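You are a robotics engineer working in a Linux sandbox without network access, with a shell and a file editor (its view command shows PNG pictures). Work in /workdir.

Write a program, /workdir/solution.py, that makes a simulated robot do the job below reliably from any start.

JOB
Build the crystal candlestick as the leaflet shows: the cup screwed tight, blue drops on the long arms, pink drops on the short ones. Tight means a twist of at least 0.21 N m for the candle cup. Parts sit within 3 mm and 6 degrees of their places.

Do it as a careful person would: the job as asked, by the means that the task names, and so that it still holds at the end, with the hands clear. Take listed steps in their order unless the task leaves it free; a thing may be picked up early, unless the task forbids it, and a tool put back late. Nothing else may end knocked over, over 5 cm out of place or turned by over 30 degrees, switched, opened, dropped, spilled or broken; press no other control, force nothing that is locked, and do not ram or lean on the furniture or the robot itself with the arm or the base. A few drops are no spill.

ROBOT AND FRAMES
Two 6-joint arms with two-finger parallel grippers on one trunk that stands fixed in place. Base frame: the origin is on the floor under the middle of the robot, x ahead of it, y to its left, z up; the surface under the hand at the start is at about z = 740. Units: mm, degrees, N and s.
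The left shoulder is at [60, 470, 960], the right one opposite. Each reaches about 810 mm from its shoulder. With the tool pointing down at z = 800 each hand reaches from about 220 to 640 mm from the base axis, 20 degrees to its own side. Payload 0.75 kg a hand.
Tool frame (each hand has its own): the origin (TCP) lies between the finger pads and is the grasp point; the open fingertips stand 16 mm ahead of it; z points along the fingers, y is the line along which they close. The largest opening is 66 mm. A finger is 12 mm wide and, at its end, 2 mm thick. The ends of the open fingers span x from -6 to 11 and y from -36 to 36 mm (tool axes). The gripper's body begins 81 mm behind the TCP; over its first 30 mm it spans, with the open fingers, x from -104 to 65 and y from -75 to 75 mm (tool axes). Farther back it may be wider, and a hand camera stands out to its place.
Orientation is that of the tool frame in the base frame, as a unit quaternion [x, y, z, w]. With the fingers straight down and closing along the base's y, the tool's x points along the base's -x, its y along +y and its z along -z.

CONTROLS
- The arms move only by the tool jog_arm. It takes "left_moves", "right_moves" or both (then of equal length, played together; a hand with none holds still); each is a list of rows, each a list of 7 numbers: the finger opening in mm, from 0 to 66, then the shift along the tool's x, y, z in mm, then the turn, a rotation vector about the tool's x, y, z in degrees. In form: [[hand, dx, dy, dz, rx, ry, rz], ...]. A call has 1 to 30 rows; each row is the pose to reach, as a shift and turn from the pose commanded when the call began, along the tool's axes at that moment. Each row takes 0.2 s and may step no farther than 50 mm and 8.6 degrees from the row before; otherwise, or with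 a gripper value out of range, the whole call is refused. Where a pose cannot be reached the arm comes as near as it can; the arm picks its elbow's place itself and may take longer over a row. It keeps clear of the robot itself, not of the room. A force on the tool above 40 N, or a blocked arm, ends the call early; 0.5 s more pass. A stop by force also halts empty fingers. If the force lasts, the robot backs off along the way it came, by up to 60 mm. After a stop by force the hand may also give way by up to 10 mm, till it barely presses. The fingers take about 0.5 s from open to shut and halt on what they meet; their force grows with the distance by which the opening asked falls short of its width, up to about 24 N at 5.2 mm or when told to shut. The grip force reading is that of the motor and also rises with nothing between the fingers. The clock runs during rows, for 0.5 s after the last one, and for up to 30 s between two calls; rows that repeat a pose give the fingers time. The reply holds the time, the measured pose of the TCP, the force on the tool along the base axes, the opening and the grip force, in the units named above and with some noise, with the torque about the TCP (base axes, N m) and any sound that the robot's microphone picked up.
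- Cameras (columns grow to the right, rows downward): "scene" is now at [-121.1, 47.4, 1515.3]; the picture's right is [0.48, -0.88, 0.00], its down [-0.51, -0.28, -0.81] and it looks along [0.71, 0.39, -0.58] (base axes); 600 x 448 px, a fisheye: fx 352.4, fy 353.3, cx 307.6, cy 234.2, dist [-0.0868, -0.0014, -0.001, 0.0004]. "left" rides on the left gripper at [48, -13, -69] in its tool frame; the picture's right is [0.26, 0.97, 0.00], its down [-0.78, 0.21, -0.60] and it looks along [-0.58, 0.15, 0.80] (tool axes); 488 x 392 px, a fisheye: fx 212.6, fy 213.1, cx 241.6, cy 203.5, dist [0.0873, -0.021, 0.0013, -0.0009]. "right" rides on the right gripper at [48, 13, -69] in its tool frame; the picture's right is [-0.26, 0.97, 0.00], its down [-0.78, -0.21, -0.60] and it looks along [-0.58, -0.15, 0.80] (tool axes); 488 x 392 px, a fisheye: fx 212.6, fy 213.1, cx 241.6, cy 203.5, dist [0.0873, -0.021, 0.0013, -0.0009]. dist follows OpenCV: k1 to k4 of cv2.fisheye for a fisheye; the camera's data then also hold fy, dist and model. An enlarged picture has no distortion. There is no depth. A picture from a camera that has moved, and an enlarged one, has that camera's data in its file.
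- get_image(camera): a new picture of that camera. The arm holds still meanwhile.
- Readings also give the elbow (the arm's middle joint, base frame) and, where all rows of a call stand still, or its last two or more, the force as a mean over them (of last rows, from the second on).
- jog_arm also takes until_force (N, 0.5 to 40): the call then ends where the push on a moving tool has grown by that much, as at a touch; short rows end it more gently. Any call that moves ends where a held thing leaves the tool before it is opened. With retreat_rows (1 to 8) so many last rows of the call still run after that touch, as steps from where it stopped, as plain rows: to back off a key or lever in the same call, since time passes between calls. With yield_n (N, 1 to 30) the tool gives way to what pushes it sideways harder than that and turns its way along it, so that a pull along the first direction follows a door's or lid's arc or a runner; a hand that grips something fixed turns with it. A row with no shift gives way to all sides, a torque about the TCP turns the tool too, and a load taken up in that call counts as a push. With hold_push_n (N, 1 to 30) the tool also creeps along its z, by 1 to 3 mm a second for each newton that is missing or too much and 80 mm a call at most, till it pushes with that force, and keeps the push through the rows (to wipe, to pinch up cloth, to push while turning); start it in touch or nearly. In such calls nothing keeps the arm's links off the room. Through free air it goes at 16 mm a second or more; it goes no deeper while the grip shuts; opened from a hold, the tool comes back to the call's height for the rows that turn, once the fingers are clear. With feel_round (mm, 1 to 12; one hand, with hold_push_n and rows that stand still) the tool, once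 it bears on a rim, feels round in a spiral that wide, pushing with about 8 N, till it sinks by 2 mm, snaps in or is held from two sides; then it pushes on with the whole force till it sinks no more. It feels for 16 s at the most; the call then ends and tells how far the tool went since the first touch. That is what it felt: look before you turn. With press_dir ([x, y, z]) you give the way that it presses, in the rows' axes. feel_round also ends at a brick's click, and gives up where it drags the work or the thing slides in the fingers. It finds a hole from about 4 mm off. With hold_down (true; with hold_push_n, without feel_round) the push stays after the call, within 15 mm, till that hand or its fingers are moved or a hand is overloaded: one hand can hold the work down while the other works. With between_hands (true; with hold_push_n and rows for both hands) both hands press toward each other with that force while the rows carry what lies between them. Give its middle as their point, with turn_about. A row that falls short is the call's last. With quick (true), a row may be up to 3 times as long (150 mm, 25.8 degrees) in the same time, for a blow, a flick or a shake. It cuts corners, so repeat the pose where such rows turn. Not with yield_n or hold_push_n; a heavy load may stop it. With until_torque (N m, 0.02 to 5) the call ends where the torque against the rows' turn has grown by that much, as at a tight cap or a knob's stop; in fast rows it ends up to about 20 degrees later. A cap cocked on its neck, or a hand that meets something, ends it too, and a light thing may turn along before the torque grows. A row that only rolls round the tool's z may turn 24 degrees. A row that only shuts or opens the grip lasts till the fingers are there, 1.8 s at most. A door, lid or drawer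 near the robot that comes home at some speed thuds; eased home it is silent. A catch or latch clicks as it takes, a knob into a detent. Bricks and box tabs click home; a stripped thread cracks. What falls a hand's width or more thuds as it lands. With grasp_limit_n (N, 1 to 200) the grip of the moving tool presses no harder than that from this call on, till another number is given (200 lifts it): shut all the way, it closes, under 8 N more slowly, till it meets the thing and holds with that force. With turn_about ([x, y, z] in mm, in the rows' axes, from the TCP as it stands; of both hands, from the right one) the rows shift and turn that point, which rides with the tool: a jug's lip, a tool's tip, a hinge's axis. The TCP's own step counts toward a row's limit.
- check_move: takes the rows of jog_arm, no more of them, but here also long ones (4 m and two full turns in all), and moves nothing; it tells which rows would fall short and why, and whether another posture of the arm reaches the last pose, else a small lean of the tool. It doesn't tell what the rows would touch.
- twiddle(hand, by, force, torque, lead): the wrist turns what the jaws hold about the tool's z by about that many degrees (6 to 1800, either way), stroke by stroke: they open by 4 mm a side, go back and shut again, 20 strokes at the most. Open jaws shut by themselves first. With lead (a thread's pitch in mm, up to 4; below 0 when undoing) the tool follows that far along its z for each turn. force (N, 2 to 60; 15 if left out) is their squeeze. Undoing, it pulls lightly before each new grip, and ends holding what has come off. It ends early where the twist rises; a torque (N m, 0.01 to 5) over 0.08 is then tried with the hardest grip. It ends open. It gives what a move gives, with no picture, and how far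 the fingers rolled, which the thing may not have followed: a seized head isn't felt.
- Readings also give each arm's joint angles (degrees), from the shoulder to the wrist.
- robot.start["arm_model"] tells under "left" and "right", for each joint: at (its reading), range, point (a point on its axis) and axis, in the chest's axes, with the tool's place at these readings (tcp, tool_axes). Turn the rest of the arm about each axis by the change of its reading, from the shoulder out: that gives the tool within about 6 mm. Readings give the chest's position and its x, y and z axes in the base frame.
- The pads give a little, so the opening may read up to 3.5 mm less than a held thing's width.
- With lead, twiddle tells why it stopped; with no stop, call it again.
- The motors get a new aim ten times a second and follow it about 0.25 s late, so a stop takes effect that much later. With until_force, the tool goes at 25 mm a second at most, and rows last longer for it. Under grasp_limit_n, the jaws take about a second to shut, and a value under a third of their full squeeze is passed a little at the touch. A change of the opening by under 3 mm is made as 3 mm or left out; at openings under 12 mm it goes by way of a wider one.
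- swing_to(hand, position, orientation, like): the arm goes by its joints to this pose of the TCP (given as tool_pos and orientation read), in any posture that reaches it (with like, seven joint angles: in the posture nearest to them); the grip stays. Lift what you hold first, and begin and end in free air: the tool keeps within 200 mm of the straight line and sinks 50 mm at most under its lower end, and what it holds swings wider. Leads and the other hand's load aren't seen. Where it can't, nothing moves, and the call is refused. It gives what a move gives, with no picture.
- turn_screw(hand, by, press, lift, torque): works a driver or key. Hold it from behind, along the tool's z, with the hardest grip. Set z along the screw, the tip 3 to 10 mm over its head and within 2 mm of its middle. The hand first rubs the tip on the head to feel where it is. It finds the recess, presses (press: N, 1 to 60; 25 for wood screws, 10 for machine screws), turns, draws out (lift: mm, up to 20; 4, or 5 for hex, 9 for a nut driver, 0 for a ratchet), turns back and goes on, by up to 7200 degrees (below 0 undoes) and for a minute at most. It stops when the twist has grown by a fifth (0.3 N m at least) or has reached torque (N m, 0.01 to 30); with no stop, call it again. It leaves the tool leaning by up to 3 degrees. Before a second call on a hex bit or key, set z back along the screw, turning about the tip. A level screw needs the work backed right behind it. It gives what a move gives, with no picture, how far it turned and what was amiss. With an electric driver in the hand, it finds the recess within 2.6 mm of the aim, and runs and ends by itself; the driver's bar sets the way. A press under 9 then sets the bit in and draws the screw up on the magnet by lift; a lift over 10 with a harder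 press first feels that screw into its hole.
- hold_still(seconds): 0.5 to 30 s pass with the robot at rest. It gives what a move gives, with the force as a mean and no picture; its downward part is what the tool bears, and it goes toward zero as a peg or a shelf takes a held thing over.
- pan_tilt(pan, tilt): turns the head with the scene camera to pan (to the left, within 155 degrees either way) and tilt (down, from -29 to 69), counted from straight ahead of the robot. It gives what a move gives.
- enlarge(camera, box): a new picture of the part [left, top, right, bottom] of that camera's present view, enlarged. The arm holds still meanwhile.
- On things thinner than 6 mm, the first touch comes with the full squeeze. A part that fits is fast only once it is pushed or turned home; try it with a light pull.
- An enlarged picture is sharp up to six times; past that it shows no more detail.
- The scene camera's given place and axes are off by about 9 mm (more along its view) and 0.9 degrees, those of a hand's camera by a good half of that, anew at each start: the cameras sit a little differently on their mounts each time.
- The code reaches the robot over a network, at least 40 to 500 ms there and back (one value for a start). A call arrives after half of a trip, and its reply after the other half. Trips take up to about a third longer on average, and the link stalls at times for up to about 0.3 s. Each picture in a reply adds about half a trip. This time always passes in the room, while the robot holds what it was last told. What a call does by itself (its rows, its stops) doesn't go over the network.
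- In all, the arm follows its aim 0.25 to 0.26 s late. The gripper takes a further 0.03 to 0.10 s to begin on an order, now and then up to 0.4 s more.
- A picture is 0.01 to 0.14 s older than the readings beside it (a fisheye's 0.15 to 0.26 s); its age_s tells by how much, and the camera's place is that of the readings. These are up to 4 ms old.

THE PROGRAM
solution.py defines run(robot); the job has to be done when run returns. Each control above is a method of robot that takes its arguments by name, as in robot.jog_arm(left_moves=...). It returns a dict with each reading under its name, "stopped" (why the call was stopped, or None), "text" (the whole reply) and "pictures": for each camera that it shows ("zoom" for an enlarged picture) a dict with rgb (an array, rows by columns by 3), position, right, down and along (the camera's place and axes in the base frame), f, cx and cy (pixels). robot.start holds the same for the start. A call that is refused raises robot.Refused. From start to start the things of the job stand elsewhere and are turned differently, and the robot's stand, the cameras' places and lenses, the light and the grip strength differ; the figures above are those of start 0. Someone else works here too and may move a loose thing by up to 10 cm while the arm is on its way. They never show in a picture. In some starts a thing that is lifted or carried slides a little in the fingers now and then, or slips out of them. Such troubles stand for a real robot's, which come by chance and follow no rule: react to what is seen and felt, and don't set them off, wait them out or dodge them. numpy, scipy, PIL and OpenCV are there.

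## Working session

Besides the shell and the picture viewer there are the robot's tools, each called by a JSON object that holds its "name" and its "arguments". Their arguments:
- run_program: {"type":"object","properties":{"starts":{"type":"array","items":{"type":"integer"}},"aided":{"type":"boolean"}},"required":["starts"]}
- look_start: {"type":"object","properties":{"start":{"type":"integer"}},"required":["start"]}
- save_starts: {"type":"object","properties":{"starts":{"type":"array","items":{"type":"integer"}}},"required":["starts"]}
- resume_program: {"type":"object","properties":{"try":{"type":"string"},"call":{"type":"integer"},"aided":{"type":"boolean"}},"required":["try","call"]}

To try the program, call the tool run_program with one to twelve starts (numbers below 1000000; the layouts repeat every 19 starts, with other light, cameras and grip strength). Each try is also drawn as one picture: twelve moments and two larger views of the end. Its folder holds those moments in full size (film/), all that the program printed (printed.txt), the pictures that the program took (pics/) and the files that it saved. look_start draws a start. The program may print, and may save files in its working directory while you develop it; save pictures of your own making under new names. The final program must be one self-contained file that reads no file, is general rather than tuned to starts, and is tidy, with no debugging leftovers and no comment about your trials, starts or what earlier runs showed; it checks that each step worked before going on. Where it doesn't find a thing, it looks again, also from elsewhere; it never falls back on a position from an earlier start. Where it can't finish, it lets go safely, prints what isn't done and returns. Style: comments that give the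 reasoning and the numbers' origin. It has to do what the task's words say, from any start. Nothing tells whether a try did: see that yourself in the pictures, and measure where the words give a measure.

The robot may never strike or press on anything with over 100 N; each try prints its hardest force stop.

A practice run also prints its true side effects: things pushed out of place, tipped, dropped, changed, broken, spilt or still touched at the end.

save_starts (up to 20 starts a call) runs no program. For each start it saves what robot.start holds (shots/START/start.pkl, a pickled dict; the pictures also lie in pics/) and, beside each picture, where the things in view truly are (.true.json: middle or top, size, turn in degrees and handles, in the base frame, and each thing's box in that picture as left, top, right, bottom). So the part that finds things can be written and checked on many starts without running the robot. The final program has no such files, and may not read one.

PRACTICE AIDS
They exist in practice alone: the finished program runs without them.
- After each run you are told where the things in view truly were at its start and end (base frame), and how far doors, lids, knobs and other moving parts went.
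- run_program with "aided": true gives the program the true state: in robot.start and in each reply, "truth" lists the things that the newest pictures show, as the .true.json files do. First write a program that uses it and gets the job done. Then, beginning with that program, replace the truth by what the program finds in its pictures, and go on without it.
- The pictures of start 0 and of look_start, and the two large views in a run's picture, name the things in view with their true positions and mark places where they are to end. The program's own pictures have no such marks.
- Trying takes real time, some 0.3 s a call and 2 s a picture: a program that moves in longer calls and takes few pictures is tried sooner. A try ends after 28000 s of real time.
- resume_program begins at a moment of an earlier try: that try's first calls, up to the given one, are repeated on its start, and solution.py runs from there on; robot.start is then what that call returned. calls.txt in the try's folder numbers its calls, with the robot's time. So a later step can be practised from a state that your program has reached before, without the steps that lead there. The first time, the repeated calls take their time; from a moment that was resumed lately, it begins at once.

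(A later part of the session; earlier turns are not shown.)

```bash
cd /workdir && cat src/e_survey.py src/f_hand.py
```

```text
# ---------------------------------------------------------------- the table from the head camera

# Parts are looked for up to this x; beyond it stand the sample and the leaflet.
FARTHEST = 700.0
CELL = 5.0
GRID = np.stack(np.meshgrid(np.arange(150, 950, CELL), np.arange(-550, 600, CELL), [TABLE],
                            indexing='ij'), -1)[:, :, 0]
# For each kind: its telling colour, that colour's height and breadth, and the turns to try.
MARKS = {'foot': ('dark', 15, 20, range(0, 90, 15)), 'crown': ('gold', 8, 8, range(0, 90, 10)),
         'round bead': ('purple', 21, 10, [0]), 'long bead': ('teal', 28, 10, [0]),
         'candle': ('red', 35, 10, [0]), 'cup': ('gold', 18, 8, [0]),
         'blue row': ('blue', 45, 25, range(-60, 61, 15)),
         'pink row': ('pink', 35, 30, range(-60, 61, 15))}


def enlarge(robot, camera, points, margin=0.0, widest=150):
    """An enlarged picture's data, framing these points with a margin in mm."""
    ahead = carry(inverse(camera.eye), points)
    pixels = fisheye_pixels(camera.lens, ahead)
    size = np.array(camera.lens['rgb'].shape[1::-1])
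    half = np.ptp(pixels, axis=0).max() / 2 + margin * camera.lens['f'] / np.linalg.norm(ahead.mean(0))
    half = np.clip(half, size[0] / 12, widest)      # more than six times shows nothing new
    centre = np.clip((pixels.max(0) + pixels.min(0)) / 2, half + 1, size - half - 1)
    box = np.r_[centre - half, centre + half].round(1).tolist()
    return robot.enlarge(camera=camera.name, box=box)['pictures']['zoom']


def panorama(robot, head):
    """The whole work area in one picture, pieced together from two enlarged ones."""
    tiles = [enlarge(robot, head, block((210, 760), ys, [TABLE]), 20) for ys in ((0, 500), (-460, 40))]
    focal = min(tile['f'] for tile in tiles)
    corners = np.vstack([(np.array([[0, 0], tile['rgb'].shape[1::-1]]) - [tile['cx'], tile['cy']])
                         * focal / tile['f'] for tile in tiles])
    middle, size = -corners.min(0), np.ptp(corners, axis=0).astype(int)
    rgb = np.zeros((size[1], size[0], 3), np.uint8)
    for tile in tiles:
        scale = focal / tile['f']
        warp = np.c_[np.eye(2) * scale, middle - scale * np.array([tile['cx'], tile['cy']])]
        cv2.warpAffine(np.ascontiguousarray(tile['rgb']), warp, tuple(size), rgb,
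                       cv2.INTER_LINEAR, cv2.BORDER_TRANSPARENT)
    white = np.mean([table_colour(tile['rgb']) for tile in tiles], axis=0)
    return Picture(head, dict(tiles[0], rgb=rgb, f=focal, cx=middle[0], cy=middle[1]), white)


class Survey:
    """A wide picture of the table, in which to find parts whose places aren't known."""

    def __init__(self, world, picture):
        self.world, self.picture = world, picture
        _, saturation, value = cv2.split(picture.hsv)
        self.plain = cv2.medianBlur(((saturation < 0.13) & (value > 0.5)).astype(np.uint8), 5)

    def pixels(self, points):
        return self.picture.project(carry(inverse(self.picture.camera.eye), points))

    def from_above(self, image, height=0.0, breadth=1.0):
        """The image's values over GRID at this height, blurred by that breadth."""
        pixels = self.pixels(GRID + height * Z)
        seen = sample(cv2.blur(image.astype(np.float32), (3, 3)), pixels) * self.picture.inside(pixels)
        return cv2.GaussianBlur(seen, (0, 0), breadth / CELL)

    def covered(self, things, grow):
        """The pixels that these things take up."""
        mask = np.zeros(self.plain.shape, np.uint8)
        for thing in things:
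            for piece, pose in thing.solids():
                outline = self.pixels(carry(pose, piece.corners)).round().astype(np.int32)
                cv2.fillConvexPoly(mask, cv2.convexHull(outline), 1)
        return cv2.dilate(mask, np.ones((2 * grow + 1, 2 * grow + 1), np.uint8))

    def sightings(self, kind, known, count=5):
        """Places below the strongest patches of the kind's colour that have bare table around."""
        colour, height, breadth, _ = MARKS[kind]
        strength = self.from_above(self.picture.mask(colour) * (1 - self.covered(known, 2)),
                                   height, breadth)
        if kind == 'foot':
            strength *= np.sqrt(self.from_above(self.picture.mask('gold'), COLLAR_TOP, 10))
        around = self.from_above(self.plain | self.covered(known, 2), height, 50)
        strength *= np.clip(around / 0.5, 0, 1) ** 4
        peaks = ((strength == cv2.dilate(strength, np.ones((9, 9), np.uint8))) & (strength > 0.005)
                 & (GRID[..., 0] < FARTHEST))
        return GRID[peaks][np.argsort(-strength[peaks])[:count]]

    def find(self, thing, known):
        """Puts the thing where its outline fits best, away from the known things' pixels."""
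        _, _, breadth, yaws = MARKS[thing.kind]
        doubt = STANDING + spread([max(breadth, 12), 12, 0], [0, 0, 7])
        best, most = None, 0.0
        for place in self.sightings(thing.kind, known):
            merit, pose = self.world.best_fit(self.picture, thing,
                                              [upright(place, yaw * DEG) for yaw in yaws], doubt)
            if merit > most and pose[0, 3] < FARTHEST:
                best, most = on_table(pose), merit
            if most > 0.8:
                break
        thing.put(NOWHERE if best is None else best, doubt)
        DBG.say('survey', thing.kind, round(most, 2), thing.place.round())  #D
        return best is not None and self.world.fit(self.picture, thing) > 0

    def map_table(self):
        """Which cells of GRID are open table. The table itself shows no sharp edges, so it ends
        at the nearest ones that aren't the parts'; what stands behind becomes an obstacle."""
        ours = self.covered([thing for thing in self.world.things if not thing.hand], 10)
        soft = cv2.GaussianBlur(self.picture.rgb, (0, 0), 1.2)
        sharp = np.linalg.norm(cv2.morphologyEx(soft, cv2.MORPH_GRADIENT, np.ones((3, 3))), axis=2)
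        edges = self.from_above((sharp > 0.13) & (ours == 0), breadth=3) > 0.2
        x, y = GRID[..., 0], GRID[..., 1]
        back = cv2.erode(np.where(edges & (x > 540), x, x.max()).min(0)[None], np.ones((1, 17)))[0]
        front = np.median(np.where(edges & (x < 330), x, x.min()).max(0))
        # Heights can't be seen, so take it all to rise a little more steeply than the leaflet.
        slope = (x >= back) & (x < back + 170) & (abs(y) < 440)
        self.world.clutter = (GRID + (10 + 1.6 * (x - back))[..., None] * Z)[::3, ::4][slope[::3, ::4]]
        DBG.say('table from', front, 'to', back[30:200:20])  #D
        return (x > front) & (x < back) & (y > -400) & (y < 480)


# ---------------------------------------------------------------- moving an arm

# A joint stays behind its aim by a band of friction against its last direction of travel, by a
# share of its load (per N m) and by a rest. These are first guesses; each move refines them.
LAG = np.array([[0.12, 0.74, 0.38, 0.12, 0.16, 0.13], [0, -0.115, -0.1, -0.5, -0.4, 0], [0] * 6]).T * DEG
LAG_DOUBT = np.array([[0.03, 0.12, 0.08, 0.04, 0.05, 0.04], [0, 0.02, 0.03, 0.2, 0.2, 0], [0.1] * 6]).T * DEG
LAG_SCATTER = np.array([0.08, 0.12, 0.18, 0.17, 0.2, 0.18]) * DEG
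STIFFNESS = np.array([4.0, 4.2, 3.0, 0.7, 0.7, 0.15]) / DEG      # N m per radian
ROLL_FRICTION = 0.05                                              # N m
ROW_SHIFT, ROW_TURN = 28.0, 5.5 * DEG     # a row's limits, less room for the friction bands
OPEN = 66.0


def within_range(q):
    return bool(((q >= JOINT_LOW) & (q <= JOINT_HIGH)).all())


class Hand(ArmModel):
    """An arm that is steered by its joints' readings and keeps clear of what the world holds."""

    def __init__(self, robot, world, side):
        super().__init__(world.errors, side, robot.start)
        self.robot, self.world, self.held, self.grip = robot, world, None, OPEN
        self.reply, self.parked, self.adrift = robot.start, False, True
        self.aim = self.wanted = self.q               # joint angles: as commanded, as meant
        self.way = np.zeros(6)                        # -1 to 1: where in its friction band
        self.lags, self.lags_cov = LAG.copy(), LAG_DOUBT[..., None] ** 2 * np.eye(3)

    def take(self, reply):
        self.reply, self.opening = reply, reply[self.name + '_grip_width']
        self.q = joints_for(self.name, self.pose_in(reply))
        return reply

    def causes(self, q):
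        return np.c_[self.way, gravity_load(*forward(self.name, q), self.payload), np.ones(6)]

    def lag(self, q):
        """How far the aim has to lead for the joints to get to q on their present way."""
        return (self.lags * self.causes(q)).sum(1)

    def learn(self):
        """A Kalman step for the lag of each joint that has just been driven in free air."""
        causes = self.causes(self.q)
        self.lags_cov[:, 2, 2] += (0.3 * LAG_SCATTER) ** 2
        for k in np.flatnonzero(abs(self.way) == 1):
            push = self.lags_cov[k] @ causes[k]
            gain = push / (causes[k] @ push + LAG_SCATTER[k] ** 2)
            miss = self.aim[k] - self.q[k] - self.lags[k] @ causes[k]
            self.lags[k] += gain * np.clip(miss, -DEG, DEG)
            self.lags_cov[k] -= np.outer(gain, push)

    def send(self, aims, **options):
        """One call of jog_arm through these commanded joint angles."""
        origin = inverse(forward(self.name, self.aim)[0])
        rows = [[float(self.grip), *(between(np.eye(4), origin @ forward(self.name, aim)[0])
                                     / spread(1, 1)).round(3).tolist()] for aim in aims]
        before = self.q  #D
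        self.take(self.robot.jog_arm(**{self.name + '_moves': rows}, **options))
        self.aim = aims[-1]
        DBG.move(self, before, len(rows), options)  #D
        if self.reply['stopped']:
            self.lost_aim()
        return self.reply

    def lost_aim(self):
        """After a call that chose its own end, the aim is only known to lie near the readings."""
        self.way[:], self.wanted, self.aim, self.adrift = 0, self.q, self.q, True

    def swing(self, q):
        """In free air: to these readings by the robot's own path, which leaves the aim known."""
        self.way[:] = 0
        aim = q + self.lag(q)
        pose = forward(self.name, aim)[0]
        self.take(self.robot.swing_to(
            hand=self.name, position=pose[:3, 3].tolist(), like=np.insert(aim / DEG, 2, 0).tolist(),
            orientation=Rotation.from_matrix(pose[:3, :3]).as_quat().tolist()))
        self.aim, self.wanted, self.adrift = aim, self.q, False

    def follow(self, corners, pace=1.0, learn=True):
        """Along straight lines in joint space through these readings, easing in and out."""
        corners = np.vstack([self.wanted, corners])
        # Each call's aim scatters by a millimetre or so; a joint that has nowhere to go is left
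        # in the middle of its friction band, where that doesn't stir it.
        self.way[np.ptp(corners, axis=0) < 0.1 * DEG] = 0
        rows = [0.0]
        for first, second in zip(corners, corners[1:]):
            poses = [forward(self.name, first + share * (second - first))[0] for share in (0, 0.5, 1)]
            steps = np.array([between(*poses[:2]), between(*poses[1:])])
            rows.append(rows[-1] + 1e-6 + 2 / pace * max(
                np.linalg.norm(steps[:, :3], axis=1).max() / ROW_SHIFT,
                np.linalg.norm(steps[:, 3:], axis=1).max() / ROW_TURN))
        count = int(np.ceil(rows[-1] + 1.2))
        speeds = np.minimum(np.minimum(np.arange(count) + 1.5, np.arange(count, 0, -1) - 0.2), 2)
        aims = []
        for stop in np.cumsum(speeds) / speeds.sum() * rows[-1]:
            q = np.array([np.interp(stop, rows, column) for column in corners.T])
            self.way = np.clip(self.way + (q - self.wanted) / (0.08 * DEG), -1, 1)
            self.wanted = q
            aims.append(q + self.lag(q))
        aims += aims[-1:] * 2       # time to come to rest, as pictures are a quarter second old
        self.parked = False
        for part in np.array_split(aims, int(np.ceil(len(aims) / 28))):
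            if self.send(part)['stopped']:
                raise Setback(f"the {self.name} arm was stopped: {self.reply['stopped']}")
        if learn and not self.adrift:
            self.learn()

    def line_to(self, tool):
        """Joint readings along a straight line to this true pose; None if any is out of range."""
        start = self.tool_at(self.wanted)
        twist = between(start, tool)
        count = 1 + int(max(np.linalg.norm(twist[:3]) / 12, np.linalg.norm(twist[3:]) / (8 * DEG)))
        line = [self.joints_to(nudged(start, twist * (k + 1) / count)) for k in range(count)]
        return line if all(within_range(q) or k == 0 for k, q in enumerate(line)) else None

    def move(self, tool, pace=0.5, learn=True):
        self.follow(self.line_to(tool) or [self.joints_to(tool)], pace, learn)

    def settle(self, tool, within=1.0, tries=4):
        """Works the tool to this true pose against friction; returns how far off it stays."""
        goal = self.joints_to(tool)
        for attempt in range(tries + 1):
            miss = between(self.tool, tool)
            off = np.linalg.norm(miss * [1, 1, 0.5, 40, 40, 25])
            if off <= within or attempt == tries:
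                DBG.say('      settled', attempt, miss / spread(1, 1))  #D
                return off
            _, points, axes = forward(self.name, self.q)
            reach = np.linalg.norm(np.cross(axes, tool[:3, 3] - points), axis=1) + 25
            wrong = abs(goal - self.q) * reach > within / 2
            self.way, self.wanted = np.sign(goal - self.q) * wrong, np.where(wrong, goal, self.q)
            self.send([self.wanted + self.lag(goal)] * 2)
            self.learn()

    def press(self, force, rows=3):
        """From rest against something firm: bears straight down on it with this force (N)."""
        tool, points, axes = forward(self.name, self.q)
        torques = -force * np.cross(axes, tool[:3, 3] - points)[:, 2] / 1000
        self.way, self.wanted = np.clip(torques * 4, -1, 1), self.q
        last = self.q + self.lag(self.q) + torques / STIFFNESS
        return self.send([*np.linspace(self.aim, last, rows + 1)[1:], last])

    def roll(self, angle, step, **options):
        """Turns the last joint alone; clockwise as seen from the wrist if the angle is positive."""
        turns = np.linspace(0, angle, 1 + int(np.ceil(abs(angle) / step)))[1:]
        for part in np.array_split(turns, int(np.ceil(max(abs(angle) / (170 * DEG), len(turns) / 30)))):
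            steps = (part - part[0] + turns[0])[:, None] * np.eye(6)[5] * MIRROR[self.name]
            self.wanted = self.wanted + steps[-1]
            if self.send(self.aim + steps, **options)['stopped']:
                break
        return self.reply

    def twist(self):
        """The torque (N m) with which the wrist turns clockwise, beyond its own friction.

        The reading scatters by 0.035 N m, so it is averaged with what the joint's lag tells.
        """
        lag = MIRROR[self.name] * (self.aim - self.q)[5] * STIFFNESS[5]
        read = -np.dot(self.reply[self.name + '_ft_torque'], self.tool[:3, 2])
        DBG.say('      twist lag %.3f read %.2f' % (lag, read), self.reply[self.name + '_contact_force'], self.opening, self.reply[self.name + '_gripper_force'])  #D
        return (2 * lag + read) / 3 - ROLL_FRICTION

    def fingers(self, opening, rows=4):
        """Opens or shuts the fingers while the arm rests where it is."""
        self.grip, self.way[:], self.wanted = opening, 0, self.q
        self.send([self.q + self.lag(self.q)] * rows)

    def room(self, tool, points, opening=None, cargo=None):
        """The clearance of fingers, and of body, forearm and cargo, from points, table, platform."""
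        opening = self.opening if opening is None else opening
        _, joints, _ = forward(self.name, joints_for(self.name, tool))
        along = np.clip((points - joints[2]) @ (joints[3] - joints[2]) / FOREARM ** 2, 0, 1)
        forearm = np.linalg.norm(points - joints[2] - np.outer(along, joints[3] - joints[2]), axis=1)
        near = carry(inverse(tool), points[np.linalg.norm(points - carry(tool, -60 * Z), axis=1) < 240])
        bulk = [(piece, np.eye(4)) for piece in HAND_BODY]
        if cargo:
            bulk.append((HULLS[cargo[0]], cargo[1]))
        gaps = []
        for solids in (finger_solids(np.eye(4), opening), bulk):
            corners = np.vstack([carry(tool @ pose, piece.corners) for piece, pose in solids])
            gaps.append(min([corners[:, 2].min() - TABLE, PLATFORM.distance(corners).min()]
                            + [piece.distance(carry(inverse(pose), near)).min(initial=60)
                               for piece, pose in solids]))
        return gaps[0], min(gaps[1], forearm.min(initial=500) - 45)

    def route(self, goal):
        """Corners in joint space of a free path to these readings: direct, else over the top."""
        points = self.world.obstacles()
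        cargo = (self.held.kind, self.held.own) if self.held else None
        error = self.tool @ inverse(forward(self.name, self.q)[0])

        def gap(q):
            return min(self.room(error @ forward(self.name, q)[0], points, self.grip or None, cargo))

        def free(first, second):
            count = 2 + int(np.abs((second - first) * [600, 600, 500, 200, 200, 120]).sum() / 25)
            return all(gap(first + share * (second - first)) >= least
                       for share in self.world.random.permutation(np.arange(1, count) / count))

        def raised(q, shift):
            pose = shifted(forward(self.name, q)[0], shift)
            return np.clip(joints_for(self.name, pose), JOINT_LOW, JOINT_HIGH)

        start = self.wanted
        least = min(25, 0.8 * gap(start) - 1, 0.8 * gap(goal) - 1)
        if free(start, goal):
            return [goal]
        for attempt in range(60):
            shifts = (attempt % 5 + 1) * 35 * Z + (attempt > 4) * self.world.random.normal(0, 35, (2, 3))
            up, over = raised(start, shifts[0]), raised(goal, shifts[1])
            for path in ([over, goal], [up, goal], [up, over, goal]):
                if all(free(*leg) for leg in zip([start] + path, path)):
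                    return path
        raise Setback(f'no free way for the {self.name} arm')

    def travel(self, tool):
        if self.adrift:
            self.swing(self.q)
        self.follow(self.route(self.joints_to(tool)))

    def park(self):
        """Out to its own side, where it neither hides the table nor hinders the other arm."""
        if not self.parked:
            self.travel(self.parking())
            self.parked = True

    def parking(self):
        return frame([330, -500 * MIRROR[self.name], 1050], tool_axes(0, 0))

    def picture(self, points, margin=0.0, widest=150):
        if self.white is None:
            self.white = table_colour(self.robot.get_image(camera=self.name)['pictures'][self.name]['rgb'])
        self.age()
        return Picture(self, enlarge(self.robot, self, points, margin, widest), self.white)

    def sees(self, point):
        """Whether the point lies within 45 degrees of the camera's axis and near enough to tell."""
        ahead = carry(inverse(self.eye), point)
        return np.hypot(ahead[0], ahead[1]) < ahead[2] and np.linalg.norm(ahead) < 450

    def look(self, thing, part=None, least=0.5):
        """Takes a picture of the thing, or of some points of it, and fits it."""
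        points = carry(thing.pose, HULLS[thing.kind].corners if part is None else part)
        rates = np.linalg.solve(lever(points.mean(0)), thing.rates() - self.eye_rates())[:3]
        doubt = np.sqrt(np.trace(rates @ self.errors.cov @ rates.T) / 2)
        return self.world.fit(self.picture(points, 5 + 2.5 * doubt), thing, least)

    def look_at_fingers(self):
        """With the empty fingers half shut, so that both tips fit into one sharp picture."""
        self.fingers(24.0)
        tips = carry(self.tool, block((-10, 10), (-22, 22), (-12, 16)))
        self.world.fit(self.picture(tips, 12), Fingertips(self))
        self.grip = OPEN
```

```bash
cd /workdir && cat src/g_plan.py src/h_bench.py
```

```text
# ---------------------------------------------------------------- choosing grips and places

# For each kind: the height at which the pads take it, how far ahead of the TCP that is on the
# pads, and its width there. The crown is taken by its hub, above the arms; a drop by its ring.
GRIPS = {'foot': (100, 4, 8.8), 'round bead': (21, 8, 47), 'long bead': (28, 8, 33),
         'crown': (11, 10, 23), 'cup': (23, 6, 30), 'candle': (48, 5, 21),
         'blue': (DROP_HEIGHT['blue'] - RING_RADIUS, 10, 20),
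         'pink': (DROP_HEIGHT['pink'] - RING_RADIUS, 10, 20)}
SPARE = 20.0        # how much wider than a part the fingers open
TILTS = np.array([0, 10, 20, 30, 40, 50, -12, -25]) * DEG


def opening_for(kind):
    return min(OPEN, GRIPS[kind][2] + (14 if kind in DROP_HEIGHT else SPARE))


def grip_pose(kind, yaw, tilt):
    """The tool's pose in the part's frame."""
    height, ahead, _ = GRIPS[kind]
    axes = tool_axes(yaw, tilt)
    return frame(height * Z - ahead * axes[:, 2], axes)


def strain(hand, tool):
    """A cost of this pose for the arm: nearly stretched, wrist near its limits; else infinite."""
    q = joints_for(hand.name, tool)
    room = np.minimum(q - JOINT_LOW, JOINT_HIGH - q) / DEG
    if room.min() < 0 or room[2] < 10:
        return np.inf
    return (np.maximum(0, 1 - room / [10, 10, 35, 40, 20, 40]) ** 2).sum() * 3 + abs(q[5]) / 3


def pose_cost(hand, tools, points, opening, least=(3, 8)):
    """The worst strain and crowding over these tool poses; infinite if one is barred."""
    cost = max(strain(hand, tool) for tool in tools)
    if np.isinf(cost):
        return cost
    gaps = np.min([hand.room(tool, points, opening) for tool in tools], axis=0)
    if (gaps < least).any():
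        return np.inf
    return cost + 3 * (np.maximum(0, 1 - gaps / [12, 25]) ** 2).sum()


def backed(tool, distance):
    """The tool drawn back along its fingers."""
    return shifted(tool, -distance * tool[:3, 2])


def ways_to_take(hands, thing):
    """Yields (cost, hand, yaw, tilt) of each grip with which the thing can be taken and lifted."""
    points = hands[0].world.obstacles([thing])
    yaws = (0, np.pi) if thing.kind in DROP_HEIGHT else np.arange(24) * 15 * DEG
    for tilt, hand, yaw in itertools.product(TILTS, hands, yaws):
        tool = thing.pose @ grip_pose(thing.kind, yaw, tilt)
        cost = pose_cost(hand, [tool, backed(tool, 50), shifted(tool, 30 * Z)], points,
                         opening_for(thing.kind))
        if np.isfinite(cost):
            yield cost + abs(tilt) + (tilt < 0) / 2, hand, yaw, tilt


def ease_of_taking(hands, thing):
    """The cost of the best grip, capped; the search ends at the first that is good enough."""
    least = 20.0
    for way in ways_to_take(hands, thing):
        least = min(least, way[0])
        if least < 2.5:
            return 2.5
    return least


def best_setting(hand, kind, grip, poses, rise, skip=()):
    """Of these poses for a part held by this grip, the easiest to come down on: (cost, pose)."""
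    points = hand.world.obstacles(skip)
    costs = [pose_cost(hand, [pose @ grip, shifted(pose @ grip, rise * Z)], points, opening_for(kind))
             for pose in poses]
    return (min(costs), poses[int(np.argmin(costs))]) if poses else (np.inf, None)


def best_way(hands, thing, goals, rise):
    """The hand and grip that best serve both to take the thing and to set it into a goal."""
    best, least, onward = None, np.inf, {}
    for cost, hand, yaw, tilt in sorted(ways_to_take(hands, thing), key=lambda way: way[0]):
        if cost >= least:
            break
        grip = grip_pose(thing.kind, yaw, tilt)
        # Goals are turned in even steps, and grips that differ by such a step fare alike.
        key = hand, tilt, round(yaw / DEG) % (360 // len(goals))
        if key not in onward:
            onward[key] = best_setting(hand, thing.kind, grip, goals, rise, [thing])[0]
        if cost + onward[key] < least:
            best, least = (hand, grip), cost + onward[key]
    return best


def viewpoints(hand, point, distance):
    """Easy tool poses that point at this point from that far, well clear of everything."""
    points, outward = hand.world.obstacles(), heading(point - SHOULDER[hand.name])
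    tools = [backed(frame(point, tool_axes(outward + yaw * DEG, tilt * DEG)), distance)
             for tilt in (20, 0, 40) for yaw in (0, -30, 30, -60, 60)]
    return [tool for tool in tools if pose_cost(hand, [tool], points, OPEN, (35, 40)) < 4]


def turned(place, step=15, first=0.0):
    return [upright(place, first + angle * DEG) for angle in range(0, 360, step)]


def distance_to_stretch(points, first, second):
    """Level distances between points and the stretches from first to second; these broadcast."""
    run, off = (second - first)[..., :2], (points - first)[..., :2]
    share = np.clip((off * run).sum(-1) / ((run * run).sum(-1) + 1e-9), 0, 1)
    return np.linalg.norm(off - share[..., None] * run, axis=-1)


def level_distance(points, place):
    return np.linalg.norm((points - place)[..., :2], axis=-1)


# How far from the stem a loose part has to stand, so that the hand's body (75 to 104 mm round the
# TCP) can fetch it past what is built by then: the bare stem, or the crown with its 84 mm arms.
ELBOW_ROOM = {'round bead': 115, 'long bead': 115, 'crown': 170, 'cup': 170, 'candle': 160}


def building_site(world, table):
    """Where to build, and the loose parts that have to be set aside first.

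    The left hand has to get over the stem with its fingers straight down, to screw the cup on,
    and the right hand has to bring the drops to it.
    """
    foot = world.all('foot')[0]
    inland = cv2.distanceTransform(np.pad(table, 1).astype(np.uint8), cv2.DIST_L2, 3)[1:-1, 1:-1] * CELL
    places = np.vstack([foot.place, GRID[(inland > 80) & (GRID[..., 0] > 300)]])
    left, right = (level_distance(places, SHOULDER[side]) for side in SIDES)
    cost = (np.maximum(0, left - 500) / 35) ** 2 + (np.maximum(0, right - 590) / 45) ** 2
    cost += 100 * ((left > 555) | (right > 700) | (left < 330)) + level_distance(places, foot.place) / 200
    cost[1:] += 1.5
    in_way = {}
    for thing in world.things:
        away = level_distance(places, thing.place)
        if thing.kind == 'holder':
            ends = carry(thing.pose, [[-73, 0, 0], [73, 0, 0]])
            passing = np.min([distance_to_stretch(ends[0] + share * (ends[1] - ends[0]), foot.place, places)
                              for share in np.linspace(0, 1, 6)], axis=0)
            now = distance_to_stretch(foot.place, *ends)
            cost += 100 * (passing < min(105, now - 2))
            cost += (np.maximum(0, 195 - distance_to_stretch(places, *ends)) / 15) ** 2
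        elif thing.kind in ELBOW_ROOM and not thing.built_in:
            passing = distance_to_stretch(thing.place, foot.place, places)
            now = level_distance(thing.place, foot.place)
            in_way[thing] = ((away < ELBOW_ROOM[thing.kind])
                             | (passing < min(RADIUS['foot'] + RADIUS[thing.kind] + 10, now - 1)))
            cost += 4 * in_way[thing]
    best = cost.argmin()
    DBG.say('site', places[best], 'cost', cost[best], 'left', left[best], 'right', right[best], [t.kind for t in in_way if in_way[t][best]])  #D
    return places[best], [thing for thing in in_way if in_way[thing][best]]


def spare_places(world, table, thing, site):
    """Places to set the thing aside, the best first: clear of the building site, of the foot's way
    there and of all else."""
    inland = cv2.distanceTransform(np.pad(table, 1).astype(np.uint8), cv2.DIST_L2, 3)[1:-1, 1:-1] * CELL
    radius = RADIUS[thing.kind]
    places = GRID[::3, ::3][inland[::3, ::3] > radius + 25]
    foot = world.all('foot')[0]
    places = places[(level_distance(places, site) > ELBOW_ROOM[thing.kind] + 12)
                    & (distance_to_stretch(places, foot.place, site) > RADIUS['foot'] + radius + 20)]
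    others = world.obstacles([thing])[::3]
    room = np.array([level_distance(others, place).min() for place in places]) - radius
    reach = np.minimum(*(level_distance(places, shoulder) for shoulder in SHOULDER.values()))
    cost = ((np.maximum(0, 60 - room) / 12) ** 2 + (np.maximum(0, reach - 520) / 50) ** 2
            + level_distance(places, thing.place) / 300 + 100 * (room < 20))
    # Of the best few places, prefer those where it doesn't bar the way to its neighbours.
    hands, tried, stood = list(world.arms.values()), [], (thing.base, thing.parent)
    while len(tried) < 8 and cost.min(initial=100) < 100:
        place, own = places[cost.argmin()], cost.min()
        cost[level_distance(places, place) < 45] = 100
        near = [other for other in world.things if other.kind in GRIPS and other is not thing
                and not other.built_in and level_distance(other.place, place) < 220]
        thing.base, thing.parent = NOWHERE, None
        own -= sum(ease_of_taking(hands, other) for other in near)
        thing.base = upright(place)
        tried.append((own + sum(ease_of_taking(hands, other) for other in near + [thing]), place))
    thing.base, thing.parent = stood
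    return [place for _, place in sorted(tried, key=lambda pair: pair[0])]


# ---------------------------------------------------------------- taking and setting down

# Doubt (mm, degrees) about a part that was left alone for a while, and about one just let go.
LEFT_ALONE, LET_GO = spread([3, 3, 0], [0, 0, 2]), STANDING + spread([2, 2, 0], [0, 0, 3])
# Doubt about a part in the fingers, in the tool's axes: the pads fix y, but not x and z.
IN_FINGERS = spread([1, 0.4, 1], [1, 2, 1])
FOOT_MASS = 0.5


class Bench:
    """Both hands and the head camera at the table: finds parts, takes them and sets them down."""

    def __init__(self, robot):
        self.robot, self.world, self.table = robot, World(), None
        self.head = HeadCamera(self.world.errors, robot.start['pictures']['scene'])
        self.hands = [Hand(robot, self.world, side) for side in SIDES]
        self.world.arms = dict(zip(SIDES, self.hands))

    def part(self, kind):
        return self.world.all(kind)[0]

    def overview(self):
        for hand in self.hands:
            hand.park()
        return Survey(self.world, panorama(self.robot, self.head))

    def find_all(self):
        self.robot.pan_tilt(pan=0, tilt=45)
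        self.head.given = camera_pose(self.robot.get_image(camera='scene')['pictures']['scene'])
        for hand in self.hands:
            hand.swing(hand.joints_to(hand.parking()))
            hand.parked = True
        survey, known = self.overview(), []
        for kind in MARKS:
            thing = self.world.add(kind, NOWHERE, STANDING)
            if survey.find(thing, known):
                known.append(thing)
        for colour in DROP_HEIGHT:
            self.world.add('holder', self.part(colour + ' row').pose, STANDING)
        self.table = survey.map_table()
        for hand in self.hands:
            self.calibrate(hand, known)
        for colour, holder in zip(DROP_HEIGHT, self.world.all('holder')):
            row = self.part(colour + ' row')
            holder.put(row.pose, STANDING)
            for hole in HOLES:
                self.world.add(colour, row.pose @ hole, spread([1, 1, 0.3], [1, 1, 2]))
            self.world.things.remove(row)

    def calibrate(self, hand, known):
        """Looks at the parts from very different postures, which brings out the arm's errors."""
        own = self.part('crown' if hand.name == 'left' else 'blue row')
        views = [tool for thing in (own, self.part('foot')) if thing in known
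                 for tool in viewpoints(hand, thing.place + 40 * Z, 190)]
        joints = np.array([joints_for(hand.name, tool) for tool in views])
        apart = np.full(len(views), 10.0)
        for count in range(5):
            pick = int(apart.argmax())
            apart = np.minimum(apart, np.linalg.norm((joints - joints[pick]) * [2, 2, 2, 1, 1, 0.7], axis=1))
            self.reach(hand, views[pick])
            if count < 2:
                hand.look_at_fingers()
            seen = sorted((thing for thing in known if hand.sees(thing.place + 20 * Z)),
                          key=lambda thing: np.linalg.norm(thing.place - hand.eye[:3, 3]) - 2 * RADIUS[thing.kind])
            for thing in seen[:3]:
                hand.look(thing)
        DBG.say('zeros', self.world.errors.x[hand.zeros] / DEG, 'camera', self.world.errors.x[hand.camera] / spread(1, 1))  #D

    def look_again(self):
        """With the head camera: finds anew whatever is no longer where it was."""
        survey, known, gone = self.overview(), [], []
        for thing in self.world.things:
            if thing.kind in MARKS and not thing.parent:
                thing.loosen(LEFT_ALONE)
                (known if self.world.fit(survey.picture, thing) else gone).append(thing)
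        for thing in gone:
            if survey.find(thing, [other for other in self.world.things if other not in gone]):
                known.append(thing)

    def reach(self, hand, tool):
        for other in self.hands:
            if other is not hand:
                other.park()
        hand.travel(tool)

    def sight(self, hand, thing, part=None):
        if not hand.look(thing, part):
            thing.root.loosen(2 * LEFT_ALONE)
            if not hand.look(thing):
                raise Setback(f'the {thing.kind} is not where it was')

    def take(self, hand, thing, grip):
        """Closes in on the thing with a look at each stage, and grips it."""
        DBG.step('take', thing.kind, hand.name, 'tilt', lean_of(frame(axes=-grip[:3, :3])) / DEG)  #D
        height, _, width = GRIPS[thing.kind]
        hand.grip = opening_for(thing.kind)
        self.reach(hand, backed(thing.pose @ grip, 100 if thing.kind == 'foot' else 75))
        thing.loosen(LEFT_ALONE)
        for distance in (30, 0):
            self.sight(hand, thing)
            hand.move(backed(thing.pose @ grip, distance))
        hand.look(thing)
        hand.settle(thing.pose @ grip, 1.5)
        hand.fingers(0)
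        DBG.say('   width', hand.opening)  #D
        if not -5 < hand.opening - width < 3:
            hand.fingers(opening_for(thing.kind))
            hand.move(backed(hand.tool, 60))
            raise Setback(f'the fingers shut to {hand.opening:.0f} mm on the {thing.kind}')
        # The pads have pushed it to their middle and set its axis parallel to them.
        own = inverse(hand.tool) @ thing.pose
        own[:3, :3] = turn(own[1, 2] * np.cross(Y, own[:3, 2])) @ own[:3, :3]
        own[1, 3] -= carry(own, height * Z)[1]
        thing.put(own, IN_FINGERS, hand)
        hand.held, hand.payload = thing, FOOT_MASS * (thing.kind == 'foot')

    def check_hold(self, hand):
        """Looks how the part sits in the fingers now; it may have slid."""
        thing = hand.held
        for doubt in (spread([0.5, 0.1, 0.5], [0.3, 1, 0.3]), spread([4, 0.3, 4], [2, 10, 2])):
            thing.loosen(doubt)
            if hand.look(thing):
                return
        raise Setback(f'the {thing.kind} does not sit in the fingers as it should')

    def let_go(self, hand, pose, doubt, parent=None):
        """Opens the fingers; the part is then expected in this pose."""
        thing, hand.held, hand.payload = hand.held, None, 0.0
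        hand.fingers(opening_for(thing.kind))
        thing.put(pose, doubt, parent)

    def fetch(self, thing, goals, rise):
        """Takes the thing so that it can be set into one of the goals; None if no grip serves."""
        way = best_way(self.hands, thing, goals, rise)
        if way:
            hand, grip = way
            self.take(hand, thing, grip)
            hand.move(shifted(hand.tool, 15 * Z if thing.kind == 'foot' else 30 * Z), learn=False)
            return hand

    def set_down(self, hand, goals):
        thing = hand.held
        DBG.step('set down', thing.kind)  #D
        _, goal = best_setting(hand, thing.kind, inverse(thing.own), goals, 30)
        above = shifted(goal, (15 if thing.kind == 'foot' else 30) * Z)
        if thing.kind == 'foot':
            hand.move(above @ inverse(thing.own), learn=False)
        else:
            self.reach(hand, above @ inverse(thing.own))
        self.check_hold(hand)
        hand.move(shifted(goal, 5 * Z) @ inverse(thing.own), learn=False)
        hand.payload = 0.0
        hand.move(shifted(goal, -2 * Z) @ inverse(thing.own), 0.15, learn=False)
        self.let_go(hand, on_table(thing.pose), LET_GO)
        hand.move(backed(hand.tool, 100 if thing.kind == 'foot' else 60))
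        self.sight(hand, thing)

    def set_aside(self, thing, site):
        for place in spare_places(self.world, self.table, thing, site):
            goals = turned(place)
            hand = thing.hand or self.fetch(thing, goals, 30)
            if hand:
                return self.set_down(hand, goals)
        raise Setback(f'no place to set the {thing.kind} aside')
```

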